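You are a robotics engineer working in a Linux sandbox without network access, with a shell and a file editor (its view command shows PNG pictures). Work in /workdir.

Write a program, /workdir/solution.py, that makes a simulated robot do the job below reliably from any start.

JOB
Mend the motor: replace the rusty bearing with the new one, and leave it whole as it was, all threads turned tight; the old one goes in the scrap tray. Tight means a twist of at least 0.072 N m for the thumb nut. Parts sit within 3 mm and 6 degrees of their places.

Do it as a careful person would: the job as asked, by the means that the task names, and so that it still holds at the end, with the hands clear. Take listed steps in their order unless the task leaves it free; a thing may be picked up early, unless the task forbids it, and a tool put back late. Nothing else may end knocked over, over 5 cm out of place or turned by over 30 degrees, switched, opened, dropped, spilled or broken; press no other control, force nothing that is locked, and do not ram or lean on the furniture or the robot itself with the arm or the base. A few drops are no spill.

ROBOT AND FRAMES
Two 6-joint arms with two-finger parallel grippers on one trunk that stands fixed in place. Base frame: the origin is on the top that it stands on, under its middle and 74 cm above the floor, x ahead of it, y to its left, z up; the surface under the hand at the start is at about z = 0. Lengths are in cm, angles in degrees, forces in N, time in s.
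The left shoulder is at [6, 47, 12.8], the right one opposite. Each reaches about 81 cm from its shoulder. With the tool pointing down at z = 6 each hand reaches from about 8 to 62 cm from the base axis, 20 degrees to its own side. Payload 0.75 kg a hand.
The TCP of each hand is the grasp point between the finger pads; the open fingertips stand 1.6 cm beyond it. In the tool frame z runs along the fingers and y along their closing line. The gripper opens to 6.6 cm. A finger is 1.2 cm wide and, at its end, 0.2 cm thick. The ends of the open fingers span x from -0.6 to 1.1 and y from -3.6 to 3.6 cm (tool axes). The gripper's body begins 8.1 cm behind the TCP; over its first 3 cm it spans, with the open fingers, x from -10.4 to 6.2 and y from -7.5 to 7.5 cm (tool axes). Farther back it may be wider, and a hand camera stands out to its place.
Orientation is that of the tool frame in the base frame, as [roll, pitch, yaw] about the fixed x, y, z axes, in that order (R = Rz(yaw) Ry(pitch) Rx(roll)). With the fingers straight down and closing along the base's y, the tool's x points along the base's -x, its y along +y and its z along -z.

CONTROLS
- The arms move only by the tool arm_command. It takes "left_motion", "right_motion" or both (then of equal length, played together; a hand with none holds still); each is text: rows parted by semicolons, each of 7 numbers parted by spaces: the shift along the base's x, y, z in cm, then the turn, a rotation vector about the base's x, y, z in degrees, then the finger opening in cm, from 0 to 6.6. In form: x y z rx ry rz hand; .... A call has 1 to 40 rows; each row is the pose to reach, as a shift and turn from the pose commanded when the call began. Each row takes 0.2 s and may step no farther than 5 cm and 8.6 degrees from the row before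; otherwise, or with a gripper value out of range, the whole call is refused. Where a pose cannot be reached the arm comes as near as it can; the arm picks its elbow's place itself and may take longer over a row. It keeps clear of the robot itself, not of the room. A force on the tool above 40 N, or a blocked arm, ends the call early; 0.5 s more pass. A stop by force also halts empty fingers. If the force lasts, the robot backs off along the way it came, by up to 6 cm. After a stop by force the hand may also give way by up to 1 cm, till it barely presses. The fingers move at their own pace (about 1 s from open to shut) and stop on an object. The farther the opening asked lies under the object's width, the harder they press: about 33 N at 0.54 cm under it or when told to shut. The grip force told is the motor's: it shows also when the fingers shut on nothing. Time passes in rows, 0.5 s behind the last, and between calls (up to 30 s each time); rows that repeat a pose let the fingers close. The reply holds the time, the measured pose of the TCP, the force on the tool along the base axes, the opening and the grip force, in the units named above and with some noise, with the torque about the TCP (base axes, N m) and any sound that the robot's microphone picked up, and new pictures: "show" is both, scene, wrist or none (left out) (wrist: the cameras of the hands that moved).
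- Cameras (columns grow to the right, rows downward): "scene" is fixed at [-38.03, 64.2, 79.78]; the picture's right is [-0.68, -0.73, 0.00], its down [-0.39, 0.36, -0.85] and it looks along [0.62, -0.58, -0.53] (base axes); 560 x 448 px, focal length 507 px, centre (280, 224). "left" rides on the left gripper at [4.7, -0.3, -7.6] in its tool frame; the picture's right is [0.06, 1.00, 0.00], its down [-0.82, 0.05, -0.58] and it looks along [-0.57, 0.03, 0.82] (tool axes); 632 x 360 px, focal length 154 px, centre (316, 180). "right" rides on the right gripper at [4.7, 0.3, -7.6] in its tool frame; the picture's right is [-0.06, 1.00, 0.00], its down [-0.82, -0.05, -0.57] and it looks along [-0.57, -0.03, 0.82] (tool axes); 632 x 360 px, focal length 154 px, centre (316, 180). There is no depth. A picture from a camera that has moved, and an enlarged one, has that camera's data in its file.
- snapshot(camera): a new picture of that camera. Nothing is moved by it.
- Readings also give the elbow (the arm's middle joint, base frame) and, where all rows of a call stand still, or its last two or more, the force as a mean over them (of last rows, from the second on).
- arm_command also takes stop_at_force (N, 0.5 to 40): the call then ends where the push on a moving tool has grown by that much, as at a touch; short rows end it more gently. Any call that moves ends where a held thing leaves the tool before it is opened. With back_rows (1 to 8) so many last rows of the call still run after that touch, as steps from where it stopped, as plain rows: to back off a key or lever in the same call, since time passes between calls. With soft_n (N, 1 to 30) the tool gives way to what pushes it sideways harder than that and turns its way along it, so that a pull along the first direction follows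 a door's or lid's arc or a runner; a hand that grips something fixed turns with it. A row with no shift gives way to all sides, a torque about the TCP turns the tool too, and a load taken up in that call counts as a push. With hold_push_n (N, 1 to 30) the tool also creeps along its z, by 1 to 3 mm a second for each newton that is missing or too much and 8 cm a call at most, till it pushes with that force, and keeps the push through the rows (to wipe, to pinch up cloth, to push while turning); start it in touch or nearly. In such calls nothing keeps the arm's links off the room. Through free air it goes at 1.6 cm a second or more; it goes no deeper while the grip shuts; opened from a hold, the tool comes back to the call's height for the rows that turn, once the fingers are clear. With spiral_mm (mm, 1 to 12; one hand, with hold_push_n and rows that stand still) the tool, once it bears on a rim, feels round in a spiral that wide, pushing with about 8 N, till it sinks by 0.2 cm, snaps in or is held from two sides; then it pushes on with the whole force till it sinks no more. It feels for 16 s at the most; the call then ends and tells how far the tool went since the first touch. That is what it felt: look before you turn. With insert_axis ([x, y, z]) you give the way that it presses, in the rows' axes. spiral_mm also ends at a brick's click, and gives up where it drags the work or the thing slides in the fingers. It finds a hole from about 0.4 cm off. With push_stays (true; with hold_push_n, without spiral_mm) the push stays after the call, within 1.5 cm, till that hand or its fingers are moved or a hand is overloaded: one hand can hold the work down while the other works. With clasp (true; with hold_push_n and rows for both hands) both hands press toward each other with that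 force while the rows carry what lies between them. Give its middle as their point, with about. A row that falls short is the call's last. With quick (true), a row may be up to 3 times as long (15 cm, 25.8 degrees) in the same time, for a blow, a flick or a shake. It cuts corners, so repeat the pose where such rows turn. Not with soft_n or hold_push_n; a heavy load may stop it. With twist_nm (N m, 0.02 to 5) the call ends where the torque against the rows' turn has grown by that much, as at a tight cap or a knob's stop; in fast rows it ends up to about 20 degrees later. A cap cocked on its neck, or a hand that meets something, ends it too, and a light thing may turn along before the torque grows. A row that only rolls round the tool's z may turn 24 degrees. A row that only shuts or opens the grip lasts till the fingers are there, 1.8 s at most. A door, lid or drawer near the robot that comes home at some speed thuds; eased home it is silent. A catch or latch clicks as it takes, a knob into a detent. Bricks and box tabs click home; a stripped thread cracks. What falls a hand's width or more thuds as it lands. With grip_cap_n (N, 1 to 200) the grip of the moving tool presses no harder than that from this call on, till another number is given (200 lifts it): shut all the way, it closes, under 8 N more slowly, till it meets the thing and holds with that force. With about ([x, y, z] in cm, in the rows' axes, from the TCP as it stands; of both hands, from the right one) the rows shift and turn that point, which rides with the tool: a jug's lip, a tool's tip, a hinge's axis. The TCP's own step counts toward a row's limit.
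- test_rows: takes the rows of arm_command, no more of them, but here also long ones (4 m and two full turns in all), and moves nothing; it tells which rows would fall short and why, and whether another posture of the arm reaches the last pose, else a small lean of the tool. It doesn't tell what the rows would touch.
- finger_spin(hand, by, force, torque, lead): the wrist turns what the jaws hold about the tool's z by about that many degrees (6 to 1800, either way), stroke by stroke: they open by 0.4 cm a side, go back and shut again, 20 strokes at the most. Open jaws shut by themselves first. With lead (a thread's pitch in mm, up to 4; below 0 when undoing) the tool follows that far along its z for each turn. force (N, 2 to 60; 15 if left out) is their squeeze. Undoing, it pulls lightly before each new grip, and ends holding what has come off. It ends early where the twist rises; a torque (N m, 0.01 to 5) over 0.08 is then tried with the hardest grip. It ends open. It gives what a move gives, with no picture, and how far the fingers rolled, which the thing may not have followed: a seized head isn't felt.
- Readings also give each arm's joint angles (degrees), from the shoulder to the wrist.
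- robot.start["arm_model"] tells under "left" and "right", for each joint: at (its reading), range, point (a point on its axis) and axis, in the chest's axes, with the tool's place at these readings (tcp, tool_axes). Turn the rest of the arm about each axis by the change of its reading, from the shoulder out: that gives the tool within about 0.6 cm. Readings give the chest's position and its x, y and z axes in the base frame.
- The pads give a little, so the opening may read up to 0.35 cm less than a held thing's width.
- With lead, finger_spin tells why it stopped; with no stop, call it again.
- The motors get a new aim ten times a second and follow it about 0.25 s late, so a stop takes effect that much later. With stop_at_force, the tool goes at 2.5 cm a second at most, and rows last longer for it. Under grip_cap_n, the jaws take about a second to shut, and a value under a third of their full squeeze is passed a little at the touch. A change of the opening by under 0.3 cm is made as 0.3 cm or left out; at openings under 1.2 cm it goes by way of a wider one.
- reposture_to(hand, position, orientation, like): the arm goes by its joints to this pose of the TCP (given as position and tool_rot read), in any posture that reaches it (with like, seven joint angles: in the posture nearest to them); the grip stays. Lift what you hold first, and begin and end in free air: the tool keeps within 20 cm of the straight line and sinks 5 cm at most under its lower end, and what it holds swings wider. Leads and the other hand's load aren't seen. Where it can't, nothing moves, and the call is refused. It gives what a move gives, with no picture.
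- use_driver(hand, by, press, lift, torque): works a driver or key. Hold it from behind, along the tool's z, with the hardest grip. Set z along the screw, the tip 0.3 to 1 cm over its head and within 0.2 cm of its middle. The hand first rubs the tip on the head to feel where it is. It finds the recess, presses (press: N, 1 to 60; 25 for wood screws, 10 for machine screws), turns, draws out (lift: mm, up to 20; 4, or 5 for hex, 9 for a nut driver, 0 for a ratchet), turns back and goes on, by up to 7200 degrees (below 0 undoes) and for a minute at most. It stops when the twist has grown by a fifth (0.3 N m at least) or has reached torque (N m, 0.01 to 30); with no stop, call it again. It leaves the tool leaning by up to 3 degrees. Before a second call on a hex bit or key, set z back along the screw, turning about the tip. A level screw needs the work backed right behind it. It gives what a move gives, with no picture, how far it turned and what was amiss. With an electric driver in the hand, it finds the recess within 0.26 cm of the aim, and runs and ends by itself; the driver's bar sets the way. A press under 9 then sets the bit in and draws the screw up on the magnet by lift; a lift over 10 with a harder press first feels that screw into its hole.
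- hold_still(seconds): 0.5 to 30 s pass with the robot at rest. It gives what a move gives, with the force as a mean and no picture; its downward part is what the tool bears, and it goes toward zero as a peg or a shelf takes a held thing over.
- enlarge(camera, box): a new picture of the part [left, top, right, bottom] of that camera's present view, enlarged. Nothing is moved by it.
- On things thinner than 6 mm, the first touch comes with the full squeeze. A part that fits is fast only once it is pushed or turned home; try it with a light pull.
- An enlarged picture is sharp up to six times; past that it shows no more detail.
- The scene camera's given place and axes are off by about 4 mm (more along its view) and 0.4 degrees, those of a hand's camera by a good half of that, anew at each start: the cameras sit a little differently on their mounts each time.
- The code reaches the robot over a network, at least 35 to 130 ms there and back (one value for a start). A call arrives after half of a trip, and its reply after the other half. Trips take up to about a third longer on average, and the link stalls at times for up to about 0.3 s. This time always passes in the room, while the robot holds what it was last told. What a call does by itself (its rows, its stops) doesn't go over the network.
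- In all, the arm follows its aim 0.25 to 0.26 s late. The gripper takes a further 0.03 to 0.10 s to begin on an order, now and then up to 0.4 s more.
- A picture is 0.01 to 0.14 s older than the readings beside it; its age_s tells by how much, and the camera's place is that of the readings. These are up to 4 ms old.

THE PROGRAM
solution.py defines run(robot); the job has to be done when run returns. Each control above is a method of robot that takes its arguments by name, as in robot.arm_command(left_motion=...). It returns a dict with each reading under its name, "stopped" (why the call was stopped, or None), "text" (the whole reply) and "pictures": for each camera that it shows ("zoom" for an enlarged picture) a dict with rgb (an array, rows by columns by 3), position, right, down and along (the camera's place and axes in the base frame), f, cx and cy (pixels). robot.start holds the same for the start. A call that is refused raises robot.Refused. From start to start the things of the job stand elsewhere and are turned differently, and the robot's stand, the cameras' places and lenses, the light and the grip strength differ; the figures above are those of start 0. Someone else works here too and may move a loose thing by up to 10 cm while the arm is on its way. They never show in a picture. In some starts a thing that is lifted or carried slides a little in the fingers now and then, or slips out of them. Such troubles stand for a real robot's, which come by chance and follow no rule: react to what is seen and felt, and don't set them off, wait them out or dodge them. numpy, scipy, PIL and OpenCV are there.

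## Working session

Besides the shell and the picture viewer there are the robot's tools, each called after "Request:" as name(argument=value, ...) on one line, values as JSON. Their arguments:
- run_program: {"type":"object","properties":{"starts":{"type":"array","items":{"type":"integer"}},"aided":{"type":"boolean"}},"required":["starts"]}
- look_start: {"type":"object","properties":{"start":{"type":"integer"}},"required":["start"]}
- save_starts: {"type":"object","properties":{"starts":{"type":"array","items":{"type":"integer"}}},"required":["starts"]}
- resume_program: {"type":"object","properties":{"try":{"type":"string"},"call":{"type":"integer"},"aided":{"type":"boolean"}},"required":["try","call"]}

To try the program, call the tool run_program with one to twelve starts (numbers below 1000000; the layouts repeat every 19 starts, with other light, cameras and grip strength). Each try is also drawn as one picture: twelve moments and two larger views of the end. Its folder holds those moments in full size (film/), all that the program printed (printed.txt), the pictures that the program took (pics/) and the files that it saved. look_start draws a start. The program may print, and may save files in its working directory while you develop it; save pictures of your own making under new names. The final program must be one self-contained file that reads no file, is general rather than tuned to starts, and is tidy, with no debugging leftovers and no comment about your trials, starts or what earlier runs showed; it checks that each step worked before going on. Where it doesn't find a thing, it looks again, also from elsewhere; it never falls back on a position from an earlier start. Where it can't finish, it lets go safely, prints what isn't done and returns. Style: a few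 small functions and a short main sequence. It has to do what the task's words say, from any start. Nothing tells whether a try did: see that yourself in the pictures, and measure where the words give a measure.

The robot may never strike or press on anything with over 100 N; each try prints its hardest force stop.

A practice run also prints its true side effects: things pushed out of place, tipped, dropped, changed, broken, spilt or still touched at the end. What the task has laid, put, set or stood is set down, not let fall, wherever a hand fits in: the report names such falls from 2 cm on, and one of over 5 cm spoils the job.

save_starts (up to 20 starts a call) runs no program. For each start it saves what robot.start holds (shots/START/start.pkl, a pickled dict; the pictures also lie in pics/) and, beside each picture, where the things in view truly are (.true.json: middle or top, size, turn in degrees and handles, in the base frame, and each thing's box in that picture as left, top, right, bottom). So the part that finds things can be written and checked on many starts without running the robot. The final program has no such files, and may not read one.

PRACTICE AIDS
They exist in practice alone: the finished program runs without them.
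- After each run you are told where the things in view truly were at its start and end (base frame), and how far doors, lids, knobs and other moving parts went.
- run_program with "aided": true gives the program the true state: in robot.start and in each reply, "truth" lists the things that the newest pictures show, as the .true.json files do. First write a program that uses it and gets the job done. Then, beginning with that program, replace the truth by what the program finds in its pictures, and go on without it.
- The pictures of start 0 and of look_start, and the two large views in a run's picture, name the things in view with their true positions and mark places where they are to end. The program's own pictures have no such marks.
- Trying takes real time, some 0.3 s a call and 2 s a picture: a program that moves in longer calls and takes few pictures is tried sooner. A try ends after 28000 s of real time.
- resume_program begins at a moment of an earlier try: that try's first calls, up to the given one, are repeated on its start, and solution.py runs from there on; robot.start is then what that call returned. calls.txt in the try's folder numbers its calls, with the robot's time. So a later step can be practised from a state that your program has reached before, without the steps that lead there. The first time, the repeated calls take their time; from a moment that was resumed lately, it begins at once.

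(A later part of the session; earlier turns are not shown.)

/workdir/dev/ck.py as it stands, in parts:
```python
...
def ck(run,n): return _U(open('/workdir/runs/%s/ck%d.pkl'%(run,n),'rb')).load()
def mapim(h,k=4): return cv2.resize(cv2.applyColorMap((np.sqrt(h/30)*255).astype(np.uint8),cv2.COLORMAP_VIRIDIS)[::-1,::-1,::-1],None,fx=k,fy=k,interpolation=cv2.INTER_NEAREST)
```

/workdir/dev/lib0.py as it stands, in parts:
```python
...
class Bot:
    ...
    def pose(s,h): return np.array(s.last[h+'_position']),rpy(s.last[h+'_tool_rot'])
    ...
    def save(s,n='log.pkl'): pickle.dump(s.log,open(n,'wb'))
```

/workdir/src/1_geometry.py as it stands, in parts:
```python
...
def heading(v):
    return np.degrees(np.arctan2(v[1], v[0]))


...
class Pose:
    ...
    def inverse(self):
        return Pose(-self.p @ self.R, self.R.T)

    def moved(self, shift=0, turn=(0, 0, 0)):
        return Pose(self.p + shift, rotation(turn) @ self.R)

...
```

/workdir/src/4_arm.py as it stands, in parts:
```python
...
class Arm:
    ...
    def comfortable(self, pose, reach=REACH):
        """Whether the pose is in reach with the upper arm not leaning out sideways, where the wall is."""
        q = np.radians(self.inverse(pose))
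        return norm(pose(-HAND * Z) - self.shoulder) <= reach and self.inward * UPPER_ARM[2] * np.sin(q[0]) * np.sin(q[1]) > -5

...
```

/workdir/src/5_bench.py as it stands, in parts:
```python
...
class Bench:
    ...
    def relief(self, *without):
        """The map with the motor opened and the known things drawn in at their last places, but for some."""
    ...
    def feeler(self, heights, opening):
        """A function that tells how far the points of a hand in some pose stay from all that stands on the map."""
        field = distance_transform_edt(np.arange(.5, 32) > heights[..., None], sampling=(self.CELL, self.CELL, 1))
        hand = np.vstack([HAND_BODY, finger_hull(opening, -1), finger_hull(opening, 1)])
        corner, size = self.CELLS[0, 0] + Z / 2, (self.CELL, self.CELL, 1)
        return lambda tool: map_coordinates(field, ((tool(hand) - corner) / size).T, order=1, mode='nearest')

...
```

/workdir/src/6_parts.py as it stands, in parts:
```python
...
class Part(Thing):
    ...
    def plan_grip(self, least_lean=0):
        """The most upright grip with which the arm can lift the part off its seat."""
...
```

```bash
cd /workdir && cat src/7* src/8* dev/hooks.py dev/b.sh dev/l.sh dev/ck.py dev/show.py dev/ed.py dev/build.py
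```

```text
# ---------------------------------------------------------------- the steps of the job

STROKE = 160      # the last joint turns a nut between minus and plus this angle
THREAD = 2750     # how far a nut is turned to be surely off its thread
TIGHT = .11       # N m


def on_shaft(bench, z, turn=0):
    return Pose(bench.motor.p + z * Z, rotation(turn * Z))


def first_candidate(bench, shape, turns=(0,)):
    return next(iter(bench.candidates(shape, turns)), Pose(bench.motor.p - 15 * X))


def prepare(bench):
    """Finds the motor, the tray and the new bearing, and shares the parts out between the arms."""
    bench.calibrate()
    bench.survey()
    tray, spare, arm = first_candidate(bench, TRAY, range(0, 180, 10)), first_candidate(bench, NEW_BEARING), bench.roomiest()
    seat = on_shaft(bench, 11.4)
    bench.add(Thing('scrap tray', TRAY, tray),
              Part('fan cowl', COWL, on_shaft(bench, COWL_SEAT), arm, 3.0, 8.78, (17.7, 14.2, 11.5), pressing=.8),
              Part('collar', COLLAR, on_shaft(bench, 15.9), arm, 2.0, .3, (17.5,), pressing=1.1),
              Part('fan wheel', FAN, on_shaft(bench, 13.7), arm, 2.2, .55, (17.5,)),
              Part('rusty bearing', OLD_BEARING, seat, bench.nearest(seat, tray), 3.2, .2, (17.6,), pressing=1.6),
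              Part('new bearing', NEW_BEARING, seat, bench.nearest(seat, spare), 3.2, .25, (17.5, 14.2), pressing=1.6))
    bench.things['new bearing'].pose = spare


def locate_nuts(bench, fan):
    """Finds the three nuts, and so the turn of the end shield, from a look at their brass round the shaft."""
    arm, axis = bench.use(fan.arm), fan.target().upright(NUT_SEAT)
    bearing, arm.opening = arm.bearing(axis.p), WIDE
    for back in (4, 7, 2):
        arm.travel(Pose(arm.polar(arm.radius(axis.p) - back, bearing, LEVEL), pointing_down(bearing, 10)), LEVEL)
        view = arm.view_of(SHIELD, axis, 1.5)
        brass, turn = max((view.painted(NUT.paint, axis, studs(turn)).sum(), turn) for turn in range(-60, 60, 2))
        if brass > 1.2:
            return bench.add(Part('end shield', SHIELD, on_shaft(bench, 10.6, turn), arm, 4.3, 1.4, (17.6, 13.3)),
                             *[Nut(name, NUT, Pose(seat), bench.nearest(Pose(seat)), 1.7, .75, (13.8,))
                               for name, seat in zip(NUTS, axis.p + studs(turn))])
    raise Trouble('the thumb nuts were not found')


def take_off(bench, part):
    take(bench, part)
    set_down(part, parking_place(bench, part))


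def measure_seat(bench, old, new):
    """Has the arm that will fit the new bearing see where the old one sits."""
    scrapper, old.arm = old.arm, new.arm
    try:
        find(bench, old)
        close_in(old)
        new.seats_seen[new.arm] = old.pose
        back_off(new.arm, 6)
    finally:
        old.arm = scrapper


def scrap(bench, part, tray):
    """Sets the part down in the middle of the tray."""
    arm = bench.use(part.arm)
    take(bench, part)
    for tray.pose in guesses(bench, arm, tray):
        for rise in (12, 5):
            middle = Pose((*tray.pose.p[:2], TRAY_FLOOR), part.pose.upright().R)
            place = best_grip(bench, part, turned(part, middle, [part.grip]), tray)
            if not place:
                break
            arm.travel((place[0] @ part.grip).moved(rise * Z), part.level())
            if not look(arm, tray, 3, tray.turns(6)):
                break
        else:
            set_down(part, Pose((*tray.pose.p[:2], TRAY_FLOOR), place[0].R))
            if look(arm, tray, 1, tray.turns(3, 6)) and look(arm, part, 1) and norm((part.pose.p - tray.pose.p)[:2]) < 3.5:
                return
            raise Trouble(f'the {part.name} is not in the tray')
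    raise Trouble('the scrap tray was not found')


def lower_onto_seat(part):
    """Threads the held part on and lets it sink as far as it goes lightly."""
    arm, seat = part.arm, part.target()
    *gates, last = [Pose(seat.p + (z - part.seat.p[2]) * Z, seat.R) for z in part.gates]
    arm.travel([*gates, last][0].moved(.7 * Z) @ part.grip, part.level())
    see_in_hand(part)
    for gate in gates:
        arm.go(gate @ part.grip)
        see_in_hand(part)
    for seek in (False, False, True):
        arm.go(last @ part.grip)
        arm.push_down(4, seek)
        see_in_hand(part)
        if part.pose.p[2] < last.p[2] - .7:
            return
        last = last.moved(np.clip(.7 * (seat.p - part.pose.p) * (X + Y), -.15, .15))
    raise Trouble(f'the {part.name} did not slide on')


def press_home(part):
    """Presses on the top of a push fit with both fingertips, on its high side if it is cocked, until it goes no farther."""
    arm, seat = part.arm, part.target()
    R = (seat.upright() @ part.plan_grip(3)).R
    uphill = np.clip(-4 * part.pose.R[:, 2] * (X + Y), -.25, .25) * (part.shape is NEW_BEARING)
    above = Pose(part.pose((part.shape.height + .4) * Z) + uphill - R @ TIP_CORNER, R)
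    home, aim = seat.p[2] + part.shape.height - (R @ TIP_CORNER)[2], above.p[:2]
    arm.line(above.moved(.6 * Z))
    arm.fingers(part.pressing)
    arm.go(above)
    for force in range(4, 41, 3):
        before = arm.pose.p
        aim = np.clip(aim + .7 * (above.p - before)[:2], above.p[:2] - .4, above.p[:2] + .4)
        reply = arm.strain(Pose((*aim, max(before[2] - .3, home - .1)), R), -force)
        ended = force > 24 and before[2] - .03 < arm.pose.p[2] < home + .35 and part.shape is NEW_BEARING
        if ended or reply['stopped'] or 'snap' in str(reply.get('heard')):
            break
    arm.relax()
    part.pose = Pose(seat.p + np.clip(arm.pose.p[2] - home - .15, 0, 2.5) * Z, seat.R)
    arm.line(above.moved(.3 * Z))


def seated(part):
    """Whether the part, as seen last, sits as it or its old fellow did."""
    error = part.target().inverse() @ part.pose
    turn = rotvec(error.R) * (1, 1, part.shape.symmetry > 0)
    return norm(error.p[:2]) < .25 and abs(error.p[2]) < .18 and norm(turn) < 4.5


def put_on(bench, part):
    """Brings the part to its seat and makes sure that it is home."""
    clearance = part.shape.height - part.tips + 1
    take(bench, part)
    lower_onto_seat(part)
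    let_go(part)
    for _ in range(3 if part.pressing else 0):
        back_off(part.arm, clearance)
        press_home(part)
        find(bench, part)
        close_in(part)
        if seated(part) or not part.on_motor():
            break
    back_off(part.arm, clearance)
    if not seated(part):
        raise Trouble(f'the {part.name} is not home')


def on_stud(bench, nut):
    """Whether the nut stands on its stud; if so, the open fingers are round it."""
    if nut.arm.load is nut or not nut.on_motor():
        return False
    find(bench, nut)
    if nut.lying() or norm(nut.pose.p - nut.target().p) > 1.2:
        return False
    close_in(nut)
    nut.seats_seen.setdefault(nut.arm, nut.pose)
    return True


def round_nut(nut):
    """The pose of the tool round the nut on its stud, with the last joint as it stands."""
    arm, tool = nut.arm, nut.target().upright() @ nut.plan_grip()
    return tool @ Pose(R=rotation((arm.q[5] + arm.offsets[5] - arm.inverse(tool)[5]) * Z))


def stroke(nut, way):
    """Turns the nut by one stroke, to tighten (1) or to undo (-1); gives how far it went before it got tight."""
    arm = nut.arm
    arm.go(round_nut(nut), within=.3)
    arm.roll(-way * STROKE)
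    grasp(nut, round_nut(nut))
    arm.load, start = None, arm.q[5]
    arm.roll(way * STROKE, may_stop=True, **(dict(pace=8.2, twist_nm=TIGHT) if way > 0 else {}))
    angle = abs(arm.q[5] - start)
    if arm.width < nut.width - .6:
        raise Trouble(f'the fingers slipped off the {nut.name}')
    arm.relax()
    arm.fingers(nut.opening)
    return angle


def undo(bench, nut):
    """Unscrews the nut and parks it."""
    if on_stud(bench, nut):
        nut.unwound = min(nut.unwound, THREAD - 600)
        for _ in range(14):
            if nut.unwound < THREAD:
                nut.unwound += stroke(nut, -1)
        nut.arm.roll(0)
        back_off(nut.arm, 2)
    take_off(bench, nut)


def do_up(bench, nut):
    """Sets the nut on its stud and turns it tight."""
    if not on_stud(bench, nut):
        take(bench, nut)
        lower_onto_seat(nut)
        let_go(nut)
    tight = any(stroke(nut, 1) < 60 for _ in range(12))
    nut.arm.roll(0)
    close_in(nut)
    back_off(nut.arm, 2.5)
    if not (tight and seated(nut)):
        raise Trouble(f'the {nut.name} is not tight')


def withdraw(bench):
    for arm in bench.arms:
        bench.rest(arm)


def recover(bench):
    """After a trouble: takes the strain off the arms, notes what they lost, opens empty hands and lifts them clear."""
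    for arm in bench.arms:
        arm.relax()
        part = arm.load
        if part and arm.width < part.width - .5:
            lost = arm.pose @ part.grip.inverse()
            arm.load, part.pose = None, part.target() if norm((lost.p - part.seat.p)[:2]) < 2.5 else lost.upright(0)
        if not arm.load and arm.width > arm.opening + .5:
            arm.fingers(min(arm.width + 1.3, WIDE))
        if arm.pose.p[2] < LEVEL - 1:
            back_off(arm, min(LEVEL - arm.pose.p[2], 8))


def persist(bench, step, *names):
    """Does a step, with new tries after troubles."""
    for tries_left in range(4, -1, -1):
        try:
            if tries_left < 4:
                recover(bench)
            return step(bench, *[bench.things[name] for name in names])
        except (Trouble, bench.robot.Refused):
            if not tries_left:
                raise


def give_up(bench):
    """Sets down what the hands hold and takes them away."""
    with suppress(Trouble, bench.robot.Refused):
        recover(bench)
        for part in [arm.load for arm in bench.arms if arm.load]:
            set_down(part, parking_place(bench, part))
        withdraw(bench)


NUTS = 'first thumb nut', 'second thumb nut', 'third thumb nut'
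STEPS = [('find the motor', prepare),
         *[(f'take off the {name}', take_off, name) for name in ('fan cowl', 'collar', 'fan wheel')],
         ('find the thumb nuts', locate_nuts, 'fan wheel'),
         *[(f'undo the {name}', undo, name) for name in NUTS],
         ('take off the end shield', take_off, 'end shield'),
         ('see how the bearing sits', measure_seat, 'rusty bearing', 'new bearing'),
         ('put the rusty bearing in the scrap tray', scrap, 'rusty bearing', 'scrap tray'),
         *[(f'fit the {name}', put_on, name) for name in ('new bearing', 'end shield')],
         *[(f'do up the {name}', do_up, name) for name in NUTS],
         *[(f'fit the {name}', put_on, name) for name in ('fan wheel', 'collar', 'fan cowl')],
         ('take the hands away', withdraw)]


def run(robot):
    bench = Bench(robot)
    for done, (_, *step) in enumerate(STEPS):
        try:
            persist(bench, *step)
        except (Trouble, robot.Refused) as trouble:
            give_up(bench)
            print(f'Stopped: {trouble}. Not done:', '; '.join(words for words, *_ in STEPS[done:]))
            return
    print('The motor has its new bearing and is whole again.')
# ======== DEV HOOKS ========
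import pickle as _pk, time as _time, os as _os, sys as _sys, io as _io
np.set_printoptions(precision=2,suppress=True,linewidth=200)
LOG=[]; _R={}; _F=open('log.txt','a')
class Spy:
    def __init__(s,r): s._r=r; s.start=r.start; s.Refused=r.Refused; s.n=0; s.t=0; s.truth=r.start.get('truth')
    def __getattr__(s,name):
        if name.startswith('_'): raise AttributeError(name)
        def f(**k):
            try: r=getattr(s._r,name)(**k)
            except s.Refused as e: s.n+=1; say('REFUSED',name,str(e)[:200]); raise
            s.n+=1; s.t=r.get('time',s.t)
            if r.get('truth'): s.truth=r['truth']
            if r.get('stopped'): say('STOP',name,r['stopped'][:170])
            if r.get('heard'): say('HEARD',r['heard'])
            if 'spiral_mm' in k: say('SPIRAL',[l for l in r['text'].split('\n') if 'touch' in l or 'spiral' in l or 'felt' in l][:2])
            return r
        return f
def say(*a): print('%4d %6.1f'%(_R['r'].n,_R['r'].t),*a,file=_F,flush=True)
def _pack(v): return dict(jpg=cv2.imencode('.jpg',v.rgb,[1,97,cv2.IMWRITE_JPEG_SAMPLING_FACTOR,0x111111])[1],free=np.packbits(v.free>.5),f=v.f,centre=v.centre,camera=(v.camera.p,v.camera.R))
def keep(tag,view,**k): LOG.append(dict(tag=tag,n=_R['r'].n,view=_pack(view),truth=_R['r'].truth,**k))
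def flush(): _pk.dump(LOG,open('log.pkl','wb')); _pk.dump(TRACE,open('trace.pkl','wb'))
def _wrap(owner,name,after):
    old=getattr(owner,name) if isinstance(owner,type) else owner[name]
    def new(*a,**k):
        r=old(*a,**k)
        try: after(r,*a,**k)
        except Exception as e: say('HOOK',name,repr(e))
        return r
    setattr(owner,name,new) if isinstance(owner,type) else owner.__setitem__(name,new)
G=globals()
_wrap(G,'fit_motor',lambda r,view,guess:(say('motor',r[0].p,rotvec(r[0].R),'%.2f'%r[1])))
_wrap(G,'solve_calibration',lambda r,arms,sights,guess:(len(sights)%4==0 or r[1].max()>3) and say('solve',r[0].p,'%.2f'%heading(r[0].R[:,0]),[a.offsets for a in arms],r[1]))
_wrap(G,'fit',lambda r,view,*a,**k:_R.setdefault('fits',[]).append((view,*r)))
def _truth(name,p):
    key={'rusty bearing':'bearing','new bearing':'bearing'}.get(name,'nut' if 'nut' in name else name)
    T=[t for t in _R['r'].truth or [] if key in t['name'] and 'centre' in t]
    if not T: return ''
    t=min(T,key=lambda t:norm(np.array(t['centre'][:2])-p[:2])); return 'true %s foot %.1f tilt %s yaw %s'%(t['centre'][:2],t['foot_top_z'][0],t['tilt'],t['yaw'])
def _look(r,arm,thing,span,turns=None,others=None):
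    fits=_R.pop("fits"); alt=len(fits)>1 and fits[1][2]>fits[0][2]+.05; view,pose,share=fits[int(alt)]; shape=[k for k,v in G.items() if v is thing.shape]
    rel=arm.pose.inverse()(pose.p)
    say(('look' if r else 'MISS')+'*'*int(alt),thing.name,arm.side[0],span,pose.p,'tilt',np.round(np.degrees(pose.R[:2,2]),1),'yaw %.1f'%heading(pose.R[:,0]),'%.2f/%.2f'%(share,view.painted(thing.shape.paint,pose)[0]),'rel',rel,'w%.2f'%arm.width,_truth(thing.name,pose.p))
    keep('look',view,name=thing.name,shape=shape,pose=(pose.p,pose.R),share=share,ok=r,tool=(arm.pose.p,arm.pose.R),width=arm.width,span=span)
_wrap(G,'look',_look)
def _st(arm): return arm.pose.p,'F',np.array(arm.reply[arm.side+'_contact_force']),'w%.2f'%arm.width
_wrap(Arm,"go",lambda r,arm,t,*a,**k:(norm(arm.pose.p-t.p)>k.get('within',.06)+.12 or norm(rotvec(t.R@arm.pose.R.T))>2) and say('  go err',arm.pose.p-t.p,'%.1f'%norm(rotvec(t.R@arm.pose.R.T))))
_wrap(Arm,'push_down',lambda r,arm,*a,**k:say('  push_down',*_st(arm)))
_wrap(Arm,'strain',lambda r,arm,t,f:say('  strain',f,'%.2f'%t.p[2],*_st(arm)))
_wrap(Arm,'roll',lambda r,arm,a,**k:arm.opening==0 and say('  roll',a,'%.0f'%arm.q[5],*_st(arm),'Tz',arm.reply[arm.side+'_wrist_torque'][2]))
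_wrap(G,'grasp',lambda r,part,tool:isinstance(part,Nut) or say('  grasp',*_st(part.arm)))
_wrap(G,'parking_place',lambda r,b,part,**k:say('  park',part.name,r.p))
_wrap(Bench,'survey',lambda r,b:([keep('survey',v) for v in b.views],say('survey')))
_T=Trouble.__init__
def _ti(s,*a): _T(s,*a); say('TROUBLE',*a); _R.setdefault('troubles',[]).append('%d %s'%(_R['r'].n,str(a[0])[:50]))
Trouble.__init__=_ti
TRACE=[]
_send=Arm.send
def _tsend(arm,commands,may_stop=False,**o):
    a=(arm.command.copy(),arm.q.copy()); r=_send(arm,commands,may_stop,**o)
    TRACE.append(dict(n=_R['r'].n,side=arm.side,c0=a[0],q0=a[1],c1=arm.command.copy(),q1=arm.q.copy(),rows=len(commands),by=[_sys._getframe(k).f_code.co_name for k in (1,2,3,4)],opt=list(o),stopped=r['stopped'],load=arm.load and arm.load.name,opening=arm.opening,F=r[arm.side+'_contact_force'])); return r
Arm.send=_tsend
class _P(_pk.Pickler):
    def persistent_id(s,o):
        if o is _R['r']: return 'robot'
        if isinstance(o,Shape): return [k for k,v in G.items() if v is o][0]
        if isinstance(o,type) and G.get(o.__name__) is o: return o.__name__
        if isinstance(o,View): return 'none'
class _U(_pk.Unpickler):
    def persistent_load(s,k): return _R['r'] if k=='robot' else G.get(k)
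def run(robot):
    _R['r']=robot=Spy(robot); first=0
    if RESUME:
        bench,first,robot.n=_U(open('/workdir/runs/%s/ck%d.pkl'%RESUME,'rb')).load()
        for arm in bench.arms: arm.read(robot.start)
        PATCH(bench)
    else: bench=Bench(robot)
    try:
        for k,(name,step,*names) in list(enumerate(STEPS))[first:]:
            say('=====',k,name); persist(bench,G[step.__name__],*names); _P(open('ck%d.pkl'%robot.n,'wb')).dump((bench,k+1,robot.n))
            if str(k)==UNTIL: break
        print('finished',name,robot.n,robot.t)
    except (Trouble,robot.Refused) as e: print('GAVE UP in',name,e); give_up(bench)
    finally: flush(); print(_R.get('troubles',[])[:6])
RESUME=None; UNTIL=None
def PATCH(bench):
    for t in bench.things.values():
        if isinstance(t,Part): t.__dict__.setdefault("blocked",[])
    bench.things["new bearing"].gates=(17.5,14.2)
#!/bin/bash
# usage: b.sh [UNTIL] [run call] ; extra code in dev/x.py when X=1
cd /workdir; : > dev/opt.py
[ -n "$1" ] && [ "$1" != - ] && echo "UNTIL='$1'" >> dev/opt.py
[ -n "$2" ] && echo "RESUME=('$2',$3)" >> dev/opt.py
python3 dev/build.py hooks opt ${X:+x}
#!/bin/bash
# l.sh RUN [from] [to] [grep]
awk -v a=${2:-0} -v b=${3:-99999} '$1>=a && $1<=b' /workdir/runs/$1/log.txt | grep -E "${4:-.}" | sed 's/the commanded pose is now the measured one//; s/(the readings are from after the stop)//; s/  */ /g; s/\[ /[/g; s/arm_command stopped in//; s/ thumb nut//' | cut -c1-180
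from logs import *
import pickle as _pk
G=globals()
class _U(_pk.Unpickler):
    def persistent_load(s,k): return None if k=='robot' else G.get(k)
def ck(run,n): return _U(open('/workdir/runs/%s/ck%d.pkl'%(run,n),'rb')).load()
def mapim(h,k=4): return cv2.resize(cv2.applyColorMap((np.sqrt(h/30)*255).astype(np.uint8),cv2.COLORMAP_VIRIDIS)[::-1,::-1,::-1],None,fx=k,fy=k,interpolation=cv2.INTER_NEAREST)
import sys; sys.path.insert(0,'/workdir/dev')
from logs import *
from PIL import Image
def show(run,ns,cols=2,gamma=.7):
    ims=[]
    for e in load(run):
        if e['n'] in ns and 'pose' in e:
            v=unpack(e['view']); v.rgb=(255*(v.rgb/255.)**gamma).astype(np.uint8); im=draw(v,[(globals()[e['shape'][0]],Pose(*e['pose']))])
            cv2.putText(im,'%d %s %.2f'%(e['n'],e['name'],e['share']),(5,15),0,.5,(255,255,0)); ims.append(cv2.resize(im,(632,360)))
    while len(ims)%cols: ims.append(0*ims[0])
    Image.fromarray(np.vstack([np.hstack(ims[i:i+cols]) for i in range(0,len(ims),cols)])).save('/tmp/m.png')
if __name__=='__main__': show(sys.argv[1],[int(a) for a in sys.argv[2:]],2 if len(sys.argv)<7 else 3)
def sub(p,a,b,new):
    s=open(p).read(); i=s.index(a); j=s.index(b,i) if b else len(s); open(p,'w').write(s[:i]+new+s[j:])
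def rep(p,a,b):
    s=open(p).read(); assert s.count(a)==1,(p,a,s.count(a)); open(p,'w').write(s.replace(a,b))
import glob,sys
src=''.join(open(f).read() for f in sorted(glob.glob('/workdir/src/[0-9]*.py'))).rstrip()+'\n'
for f in sys.argv[1:]: src+='\n\n'+open('/workdir/dev/'+f+'.py').read()
open('/workdir/solution.py','w').write(src); compile(src,'solution.py','exec'); print(len(src.splitlines()),'lines')
041: first whole jobs (6,11,15). dev/l.sh RUN from to grep = compact log. Terminal box overhangs plate to -9.3 (modelled). Bearing jams if cocked >3deg at entry (13.0). L6 far nut: elbow hunts +-.5cm.
```

```bash
cd /workdir && ls runs | tail -30; cat dev/logs.py dev/core.py dev/g1.py dev/g2.py dev/x.py; nproc; free -g; dev/l.sh 044_start0 | head -80
```

```text
029_start4
030_start0
031_start0
032_start0
033_start0
033_start6
033_start7
034_start6
035_start6
036_start0
037_start0
038_start0
039_start0
039_start6
039_start7
040_start0
040_start11
040_start13
040_start15
040_start6
040_start7
041_start0
041_start11
041_start13
041_start15
041_start6
041_start7
042_start13
043_start13
044_start0
from core import *
def unpack(d):
    rgb=cv2.imdecode(d['jpg'],1)
    v=View(dict(rgb=rgb,f=d['f'],cx=d['centre'][0]+.5,cy=d['centre'][1]+.5),Pose(*d['camera']))
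    v.free=np.unpackbits(d['free'])[:rgb.shape[0]*rgb.shape[1]].reshape(rgb.shape[:2]).astype(np.float32)
    gx, gy = cv2.Sobel(v.image, -1, 1, 0) / 8, cv2.Sobel(v.image, -1, 0, 1) / 8
    directions = np.dstack([(gx * gx - gy * gy).sum(2), 2 * (gx * gy).sum(2)])
    v.grain = cv2.GaussianBlur(directions * (v.free / ((gx * gx + gy * gy).sum(2) + 12))[..., None], (0, 0), 2)
    return v
def load(run): return pickle.load(open(glob.glob('/workdir/runs/%s*/log.pkl'%run if '_' not in run else '/workdir/runs/%s/log.pkl'%run)[0],'rb'))
def trace(run): return pickle.load(open('/workdir/runs/%s/trace.pkl'%run,'rb'))
def mkarm(side):
    a=Arm.__new__(Arm); a.side=side; a.inward=-1 if side=='left' else 1; a.shoulder=np.array([6,-47*a.inward,12.8]); a.offsets=np.zeros(6); return a
import glob,pickle,sys,json,time
sys.path.insert(0,'/workdir/dev')
for f in sorted(glob.glob('/workdir/src/[0-9]*.py')): exec(compile(open(f).read(),f,'exec'))
from see import sheet
import kin
np.set_printoptions(precision=2,suppress=True,linewidth=200)
def draw(view,items,k=1,gap=6):
    im=cv2.resize(view.rgb,None,fx=k,fy=k,interpolation=cv2.INTER_CUBIC)
    cs,_=cv2.findContours((view.free<.5).astype(np.uint8),cv2.RETR_LIST,cv2.CHAIN_APPROX_NONE); cv2.drawContours(im,[c*k for c in cs],-1,(255,0,255),1)
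    for shape,pose in items:
        for u,v in (view.edges(shape,pose,gap)[1]+.5)*k-.5:
            if abs(u)<1e4 and abs(v)<1e4: cv2.circle(im,(int(round(u*4)),int(round(v*4))),4,(0,255,255),-1,cv2.LINE_AA,2)
    return im
def bundle(make,g,items,sig=.15,iters=4,slack=(2,2,2,5,5,5),reaches=(4,3,2,2),least=.4,fixed=()):
    """items: [view,pose(,slack)]; g: parameters; make(g)->Shape"""
    from scipy.spatial import cKDTree
    keys=[k for k in g if k not in fixed]; g0=dict(g)
    for it in range(iters):
        H=np.eye(len(keys))/sig**2; b=-np.array([g[k]-g0[k] for k in keys])/sig**2; sc=[]; rms=[]
        for item in items:
            view,pose=item[:2]; sl=np.array(item[2] if len(item)>2 else slack,float); sh=make(g)
            pose,s=refine(view,sh,pose,sl,reaches); item[1]=pose; sc.append(s)
            if s<least: continue
            P,uv,n=view.edges(sh,pose,4); r,w,_=nearest_edges(view,uv,n,reaches[-1]); w=w/(1+(3*r/reaches[-1])**2)**2/4
            J=np.stack([((view.project(pose.moved(d[:3],d[3:])(P))-uv)*n).sum(1)/1e-3 for d in 1e-3*np.eye(6)],1)
            eye=pose.inverse()(view.camera.p); gap=.25*view.pixel_size(pose.p); P1=sh.outline(eye,gap)[0]; a=P1[cKDTree(P1).query(P)[1]]; G=[]
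            for k in keys:
                P2=make({**g,k:g[k]+.02}).outline(eye,gap)[0]; d,i=cKDTree(P2).query(a)
                G.append(((view.project(pose(P2[i]))-view.project(pose(a)))*n).sum(1)/.02*(d<.06))
            G=np.array(G).T; A=np.linalg.inv(J.T@(J*w[:,None])+np.diag(1/sl**2)); B=J.T@(G*w[:,None])
            H+=G.T@(G*w[:,None])-B.T@A@B; b+=G.T@(w*r)-B.T@A@(J.T@(w*r)); rms.append(np.sqrt((w*r*r).sum()/w.sum()))
        g={**g,**{k:g[k]+x for k,x in zip(keys,np.linalg.solve(H,b))}}
        if it>=iters-2: print(it,{k:round(float(v),3) for k,v in g.items()},'score',np.round(sc,2),'rms %.2f'%np.median(rms))
    return g
from old import *
ims=[]
mk=lambda g:Shape([(g['r'],0,g['h'])],rings=[(0,0,g['b'],g['h'])]); g=dict(r=1.,h=1.2,b=.44)
I=[start(v,mk(g),at(v,uv,z,1.2)) for v,uv,z in [(load(9,51,6.6),(252,222),17.1),(load(9,57,3),(270,213),17.1),(load(9,61,1.9),(267,208),17.1),(load(10,87,1.9),(267,208),-.5),(load(10,93,3),(308,232),1.2)]]
g=bundle(mk,g,I,fixed=('r',)); ims+=[draw(i[0],[(mk(g),i[1])]) for i in I[1::3]]; print([i[1].p for i in I],[round(i[1].tilt(),1) for i in I])
mk=lambda g:Shape([(g['r'],g['n'],g['h']),(g['nr'],0,g['n'])],rings=[(0,0,g['b'],g['h'])]); g=dict(r=.85,h=1.8,n=.6,nr=.6,b=.28)
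I=[start(v,mk(g),at(v,uv,z,1.8)) for v,uv,z in [(load(13,237,2.8),(257,84),1.8),(load(13,298,2.8),(263,60),1.8),(load(13,243,2.8),(267,110),13.4),(load(13,304,2.8),(271,100),13.4),(load(14,365),(430,125),1.8),(load(15,411),(456,116),1.8),(load(20,551),(425,208),1.8)]]
g=bundle(mk,g,I,fixed=('h',)); ims+=[draw(i[0],[(mk(g),i[1])]) for i in I[2::3]]; print([i[1].p for i in I],[round(i[1].tilt(),1) for i in I])
mk=lambda g:Shape([(g['r'],0,g['h'])],rings=[(0,0,g[k],g['h']) for k in 'abc']); g=dict(r=1.6,h=1.6,a=1.3,b=.87,c=.62)
I=[start(v,mk(g),at(v,uv,z,1.6)) for v,uv,z in [(load(15,447,6.6),(259,120),1.6),(load(15,451,4.6),(270,113),1.6),(load(15,456,3.1),(262,148),1.6),(load(17,516),(278,226),13),(load(20,551),(272,273),13)]]
g=bundle(mk,g,I,fixed=('r',)); ims+=[draw(i[0],[(mk(g),i[1])]) for i in I[1:4:2]]; print([i[1].p for i in I],[round(i[1].tilt(),1) for i in I])
I=[start(v,mk(g),at(v,uv,z,1.6)) for v,uv,z in [(load(14,408,6.6),(265,157),13),(load(15,416,4.6),(268,142),13),(load(15,431,3.1),(262,141),-.2),(load(14,409),(277,190),13)]]
g=bundle(mk,g,I,fixed=('r',)); ims+=[draw(i[0],[(mk(g),i[1])]) for i in I[0:3:2]]; print([i[1].p for i in I],[round(i[1].tilt(),1) for i in I])
sheet(ims,2)
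from old import *
ims=[]
mk=lambda g:Shape([(g['r'],0,g['t']),(g['hr'],g['t'],g['h'])],boxes=[(g['b0'],g['b1'],g['bw'],g['t'],g['bh'],a) for a in range(0,360,45)],rings=[(0,0,g['b'],g['h'])])
g=dict(r=5.2,t=.2,hr=1.1,h=2.2,b0=2.4,b1=5.1,bw=.08,bh=1.2,b=.43)
I=[start(v,mk(g),at(v,uv,z,2.2),turns=range(-21,24,3)) for v,uv,z in [(load(10,98,4),(263,135),15.9),(load(10,103,3.2),(274,180),15.9),(load(10,122,2.1),(262,215),-.1),(load(10,129,3.3),(276,153),2.2),(load(10,82),(279,247),15.9)]]
g=bundle(mk,g,I,fixed=('r','t'),iters=7,reaches=(6,4,3,2),least=.3); ims+=[draw(i[0],[(mk(g),i[1])]) for i in (I[0],I[2],I[3],I[4])]; print([i[1].p for i in I],[rotvec(i[1].R) for i in I])
A=(0,120,240)
mk=lambda g:Shape([(g['r'],g['d0'],1.),(g['br'],1.,g['h'])],boxes=[(4.5,g['e1'],g['ew'],g['d0'],1.,a) for a in A],rings=[(0,0,g['b'],g['h']),(0,0,g['g'],1.)]+[(*(rotation(a*Z)@X*5.4)[:2],g['eh'],1.) for a in A])
g=dict(r=4.6,d0=.5,br=2.1,h=2.9,e1=6.1,ew=.6,b=.7,g=3.8,eh=.3)
I=[start(v,mk(g),at(v,uv,z,2.9),turns=range(-60,60,3)) for v,uv,z in [(load(10,136,6.6),(262,180),13.5),(load(13,362,6.6),(258,66),13.5),(load(14,368,5.6),(268,110),13.5),(load(14,385,4.2),(262,188),-.3),(load(14,365),(271,181),13.5),(load(14,400),(263,104),3),(load(20,551),(265,62),20)]]
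g=bundle(mk,g,I,fixed=(),iters=7,reaches=(6,4,3,2),least=.3); ims+=[draw(i[0],[(mk(g),i[1])]) for i in (I[0],I[1],I[3],I[4])]; print([i[1].p for i in I],[rotvec(i[1].R) for i in I])
sheet(ims,2)
def take_off(bench,part):
    o,arm=bench.arms; r=bench.robot; bench.use(arm)
    for k,(yaw,lean) in enumerate(((47,0),(137,0),(47,60))):
        arm.travel(Pose((25,-18,26),pointing_down(yaw,lean)),LEVEL+4)
        v=bench.scene_view(); u=np.clip(v.project(arm.pose([0,0,-9])),(60,48),(500,400))
        p=r.enlarge(camera='scene',box=[int(u[0]-60),int(u[1]-48),int(u[0]+60),int(u[1]+48)])['pictures']['zoom']
        keep('hand',View(p,camera_pose(p)),tool=(arm.pose.p,arm.pose.R))
    arm.travel(Pose((22,-24,28),pointing_down(90)),30)
    o.travel(Pose((22,8,29),pointing_down(-90,60)),31)
    for k,(yaw,lean) in enumerate(((90,0),(0,0),(90,70))):
        arm.line(Pose((22,-24,28+lean/10),pointing_down(yaw,lean)))
        keep('hand',o.view(arm.pose(np.vstack([circle(11,2,8),circle(11,-22,8)]))),tool=(arm.pose.p,arm.pose.R))
    G["UNTIL"]="off cowl"
def persist(step,bench,*a): return step(bench,*a)
2
               total        used        free      shared  buff/cache   available
Mem:               3           0           3           0           0           3
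Swap:              0           0           0
 499 0.0 ===== 11 fit the new bearing
 504 670.5 MISS new bearing r 2 [9.76 -7.4 0. ] tilt [0. 0.] yaw 30.0 0.00/0.00 rel [1.58 0.23 5.27] w4.47 true [12.7, -2.0] foot 0.0 tilt 0 yaw -86.0
 511 680.6 look new bearing r 2 [14.3 0.29 0.2 ] tilt [0.2 -0.4] yaw -60.0 0.87/1.00 rel [1.19 -0.25 5.5 ] w4.47 true [14.0, -0.2] foot 0.0 tilt 0 yaw -86.0
 513 682.0 look new bearing r 0.5 [14.3 0.3 0.2] tilt [-0.2 -0.2] yaw -60.0 0.87/1.00 rel [0.09 -0.13 2.35] w4.47 true [14.0, -0.2] foot 0.0 tilt 0 yaw -86.0
 522 689.2 go err [-0.4 0.1 -0.13] 3.2
 523 690.4 grasp [14.18 -0.09 2.06] F [-26.2 -14. 9.8] w3.11
 525 691.4 look new bearing r 0.4 [14.23 -0.33 0.3 ] tilt [0.5 0.7] yaw -64.1 0.82/1.00 rel [0.11 -0.01 1.89] w3.09 true [13.9, -0.8] foot 0.1 tilt 1 yaw -85.0
 528 694.1 look new bearing r 0.6 [14.16 -0.4 0.21] tilt [-0.1 -0.2] yaw -64.1 0.88/1.00 rel [0.14 0.02 2.01] w4.49 true [13.8, -0.8] foot 0.0 tilt 0 yaw -85.0
 528 694.1 TROUBLE the new bearing did not come up
 533 698.5 look new bearing r 2 [14.15 -0.39 0.21] tilt [0.7 -0.2] yaw -49.1 0.88/1.00 rel [0.76 -0.25 5.67] w4.49 true [13.8, -0.8] foot 0.0 tilt 0 yaw -85.0
 535 700.0 look new bearing r 0.5 [14.14 -0.39 0.23] tilt [-0.1 -0.2] yaw -49.1 0.84/1.00 rel [-0.01 -0.67 3.63] w4.51 true [13.8, -0.8] foot 0.0 tilt 0 yaw -85.0
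 541 705.4 STOP  row 1 (right hand): the arm was blocked (hand on something outside); 
 543 707.3 TROUBLE stopped in row 1 (right hand): the arm was blocked (hand on something outside); 
 550 715.5 look new bearing r 2 [14.16 -0.42 0.19] tilt [0.1 -0.1] yaw -79.1 0.92/1.00 rel [0.93 -0.14 5.61] w4.49 true [13.8, -0.8] foot 0.0 tilt 0 yaw -85.0
 552 717.0 look new bearing r 0.5 [14.17 -0.4 0.2 ] tilt [-0.1 -0.3] yaw -79.1 0.89/1.00 rel [0.05 -0.14 2.47] w4.49 true [13.8, -0.8] foot 0.0 tilt 0 yaw -85.0
 562 724.8 go err [-0.54 0.16 0.01] 1.9
 563 725.9 grasp [13.81 -0.28 2.13] F [-23.8 13.6 5.1] w3.07
 565 726.9 look new bearing r 0.4 [14.01 -1.05 0.4 ] tilt [0.6 2.1] yaw -76.0 0.88/1.00 rel [-0.05 -0. 2.01] w3.07 true [13.7, -1.5] foot 0.2 tilt 2 yaw -85.0
 568 729.8 look new bearing r 0.6 [13.99 -1.11 0.22] tilt [-0.1 -0.2] yaw -75.9 0.88/1.00 rel [-0.01 -0.05 2.34] w4.45 true [13.6, -1.6] foot 0.0 tilt 0 yaw -85.0
 568 729.8 TROUBLE the new bearing did not come up
 575 738.8 look new bearing r 2 [13.98 -1.08 0.15] tilt [0.1 -0.5] yaw -30.9 0.89/1.00 rel [1.75 -0.49 6.02] w4.41 true [13.6, -1.6] foot 0.0 tilt 0 yaw -85.0
 577 740.3 look new bearing r 0.5 [14.01 -1.04 0.21] tilt [-0.2 -0.4] yaw -30.9 0.83/1.00 rel [0.35 -0.21 2.45] w4.45 true [13.6, -1.6] foot 0.0 tilt 0 yaw -85.0
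 586 747.4 go err [-0.46 0.02 -0.12] 3.9
 587 748.2 STOP  row 1 (right hand): the force on the tool passed its limit at 53 N ; 
 589 750.1 TROUBLE stopped in row 1 (right hand): the force on the tool passed its limit at 53 N ; 
 597 759.1 look new bearing r 2 [14.24 -1.51 0.17] tilt [0.3 -0.2] yaw -60.9 0.92/1.00 rel [0.98 -0.69 5.55] w4.39 true [13.9, -1.9] foot 0.0 tilt 0 yaw -87.0
 599 760.5 look new bearing r 0.5 [14.25 -1.47 0.22] tilt [-0.1 -0.3] yaw -60.9 0.89/1.00 rel [0.42 0.08 2.29] w4.39 true [13.9, -1.9] foot 0.0 tilt 0 yaw -87.0
 603 763.9 grasp [14.49 -1.67 2.09] F [-2.3 -7.2 10.9] w3.11
 605 764.8 look new bearing r 0.4 [14.3 -1.84 1.21] tilt [-0. 0.5] yaw -61.3 0.86/1.00 rel [0.54 -0.01 1.81] w3.11 true [13.9, -2.3] foot 1.0 tilt 1 yaw -87.0
 609 770.9 look new bearing r 0.4 [25.51 -0.52 18.72] tilt [0.1 -0.7] yaw 0.3 0.90/1.00 rel [0.54 -0. 1.82] w3.09 true [25.0, -1.0] foot 18.6 tilt 0 yaw -26.0
 613 773.3 look new bearing r 0.4 [25.42 -0.6 17.59] tilt [-0.1 -0.3] yaw 0.3 0.87/1.00 rel [0.54 -0. 1.82] w3.09 true [24.9, -1.0] foot 17.5 tilt 0 yaw -26.0
 620 781.7 push_down [25.57 -0.35 15.54] F [-0.8 -1.3 5.2] w3.09
 621 781.7 look new bearing r 0.4 [25.5 -0.49 13.62] tilt [-0.3 -0.7] yaw -0.3 0.89/0.83 rel [0.53 -0.01 1.83] w3.09 true [25.0, -1.0] foot 13.5 tilt 0 yaw -26.0
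 627 788.9 push_down [25.51 -0.29 15.56] F [-0.7 -2.5 6.4] w3.09
 628 788.9 look new bearing r 0.4 [25.46 -0.47 13.65] tilt [-0.6 -1.4] yaw 0.3 0.91/0.92 rel [0.53 -0.01 1.83] w3.09 true [25.0, -1.0] foot 13.5 tilt 1 yaw -26.0
 633 808.0 STOP  row 3 (right hand): it sank and bears again, or is held from two sides; 
 633 808.0 SPIRAL ['the right tool went since the first touch: [0.05, 0.25, -0.69]']
 635 809.9 push_down [25.62 -0.16 14.92] F [-0.1 -0.2 4. ] w3.09
 636 809.9 look new bearing r 0.4 [25.46 -0.54 13.15] tilt [0.1 -0.9] yaw -0.5 0.86/0.83 rel [0.72 -0.01 1.64] w3.09 true [25.0, -1.0] foot 13.0 tilt 0 yaw -27.0
 639 811.9 look new bearing r 0.6 [25.43 -0.54 13.16] tilt [0.1 -0.8] yaw -0.5 0.89/0.83 rel [0.66 -0.01 1.63] w4.49 true [25.0, -1.0] foot 13.0 tilt 0 yaw -27.0
 649 821.0 strain -4 16.50 [25.69 0.39 16.46] F [3.7 9.9 16.2] w1.60
 650 822.0 strain -7 16.16 [25.71 0.39 16.45] F [3.4 8.8 19.5] w1.60
 651 822.8 strain -10 16.15 [25.63 0.29 16.2 ] F [3.5 10.3 20.6] w1.60
 652 823.7 strain -13 15.90 [25.62 0.25 16.17] F [2.9 7. 20.4] w1.60
 653 824.5 strain -16 15.87 [25.63 0.24 16.05] F [0.9 7.3 20.3] w1.60
 654 825.4 strain -19 15.75 [25.64 0.25 15.88] F [3.3 10.8 22.6] w1.60
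 655 826.4 strain -22 15.58 [25.65 0.26 15.74] F [3.6 12.5 26.6] w1.60
 656 827.4 strain -25 15.44 [25.64 0.24 15.63] F [3.2 13.4 27.4] w1.60
 657 828.3 strain -28 15.33 [25.64 0.27 14.96] F [4.5 16.1 27.2] w1.60
 658 829.2 STOP  row 2 (right hand): the force on the tool passed its limit at 40 N ; 
 660 831.1 strain -31 14.69 [25.66 0.26 14.94] F [-0.4 -0.1 6.3] w1.60
 664 834.1 look new bearing r 2 [25.44 -0.54 11.61] tilt [0.1 -2.3] yaw -0.0 0.96/0.92 rel [0.42 0.05 5.18] w4.49 true [25.0, -1.0] foot 11.4 tilt 2 yaw -27.0
 666 835.3 look new bearing r 0.5 [25.42 -0.51 11.53] tilt [0.4 -2.2] yaw -0.0 0.88/0.92 rel [0.44 -0.02 2.59] w4.49 true [25.0, -1.0] foot 11.4 tilt 2 yaw -27.0
```

```bash
cd /workdir/dev && cat > /tmp/a.py <<'E'
from ck import *
from PIL import Image
ims=[]
for run,n in (('041_start0',499),):
    b,_,_=ck(run,n)
    for t in b.things.values(): t.__dict__.setdefault('blocked',[]); print(t.name,t.pose.p)
    p=b.things['new bearing']; p.pose=Pose((14.3,.3,.2))
    h=b.relief(p); ims+= [mapim(b.heights)[100:700,200:850],mapim(h)[100:700,200:850]]
    feel=b.feeler(h,p.opening)
    for k in (0,10,20,30):
        g=p.plan_grip(k); row=[]
        for t in range(-180,180,15):
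            tool=p.pose.moved(turn=t*Z)@g; d=feel(tool)
            row.append('%d:%.1f%s'%(heading(-tool.R[:,0]),d.min(),'' if p.arm.comfortable(tool) and abs(p.arm.inverse(tool)[5])<165 else 'x'))
        print(k,' '.join(row))
Image.fromarray(np.hstack(ims)).save('/tmp/m.png')
E
PYTHONPATH=. python3 /tmp/a.py
```

```text
Traceback (most recent call last):
  File "/tmp/a.py", line 1, in <module>
    from ck import *
  File "/workdir/dev/ck.py", line 1, in <module>
    from logs import *
  File "/workdir/dev/logs.py", line 1, in <module>
    from core import *
  File "/workdir/dev/core.py", line 3, in <module>
    for f in sorted(glob.glob('/workdir/src/[0-9]*.py')): exec(compile(open(f).read(),f,'exec'))
                                                          ~~~~^^^^^^^^^^^^^^^^^^^^^^^^^^^^^^^^^^
  File "/workdir/src/1_geometry.py", line 9, in <module>
    import cv2
ModuleNotFoundError: No module named 'cv2'
```

View /tmp/m.png

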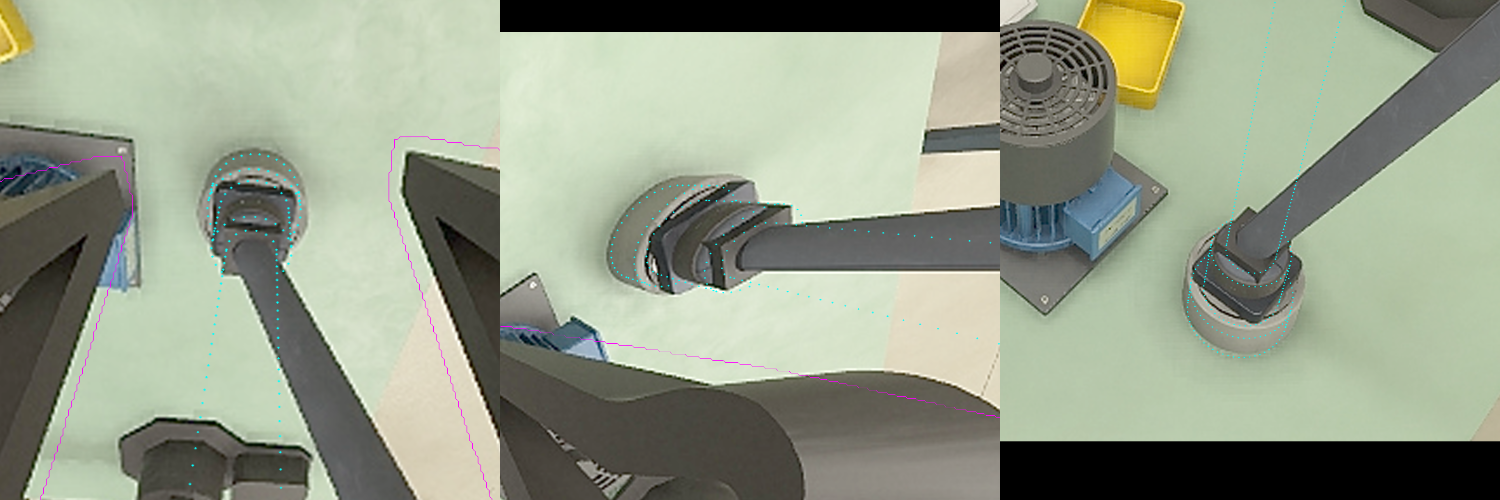

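```bash
cd /workdir/dev && echo $PYTHONPATH && cp /tmp/a.py a_.py && python3 a_.py
```

```text
scrap tray [ 23.77 -25.19  -0.23]
fan cowl [27.83 22.74 -0.02]
collar [12.7  10.53  0.07]
fan wheel [ 9.99 21.01  0.15]
rusty bearing [ 23.78 -25.3    0.38]
new bearing [ 9.76 -7.4   0.  ]
end shield [42.04 34.16 -0.05]
first thumb nut [ 10.51 -14.1    0.06]
second thumb nut [-0.53 17.19 -0.01]
third thumb nut [  6.66 -18.46   0.07]
0 -112:0.0x -97:0.0x -82:0.0 -67:0.0 -52:0.0 -37:0.0 -22:0.0 -7:0.0 7:0.0 22:0.0 37:0.0 52:0.0 67:0.0 82:0.0 97:0.0 112:0.0 127:0.0 142:0.0 157:0.0 172:0.0 -172:0.0 -157:0.0 -142:0.0 -127:0.0
10 -112:0.0x -97:0.0x -82:0.0 -67:0.0 -52:0.0 -37:0.0 -22:0.0 -7:0.0 7:0.0 22:0.0 37:0.0 52:0.0 67:0.0 82:0.0 97:0.0 112:0.0 127:0.0 142:0.0 157:0.0 172:0.0 -172:0.0 -157:0.0 -142:0.0 -127:0.0
20 -112:0.0x -97:0.0x -82:0.0x -67:0.0 -52:0.0 -37:0.0 -22:0.0 -7:0.0 7:0.3 22:0.0 37:0.0 52:0.0 67:0.0 82:0.0 97:0.0 112:0.0 127:0.0 142:0.0 157:0.0 172:0.0 -172:0.0 -157:0.0 -142:0.0 -127:0.0
30 -112:0.0x -97:0.0x -82:0.0x -67:0.0 -52:0.0 -37:0.0 -22:0.0 -7:0.0 7:0.0 22:0.0 37:0.1 52:0.0 67:0.0 82:0.0 97:0.0 112:0.0 127:0.0 142:0.0 157:0.0 172:0.0 -172:0.0 -157:0.0 -142:0.0 -127:0.0x
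```

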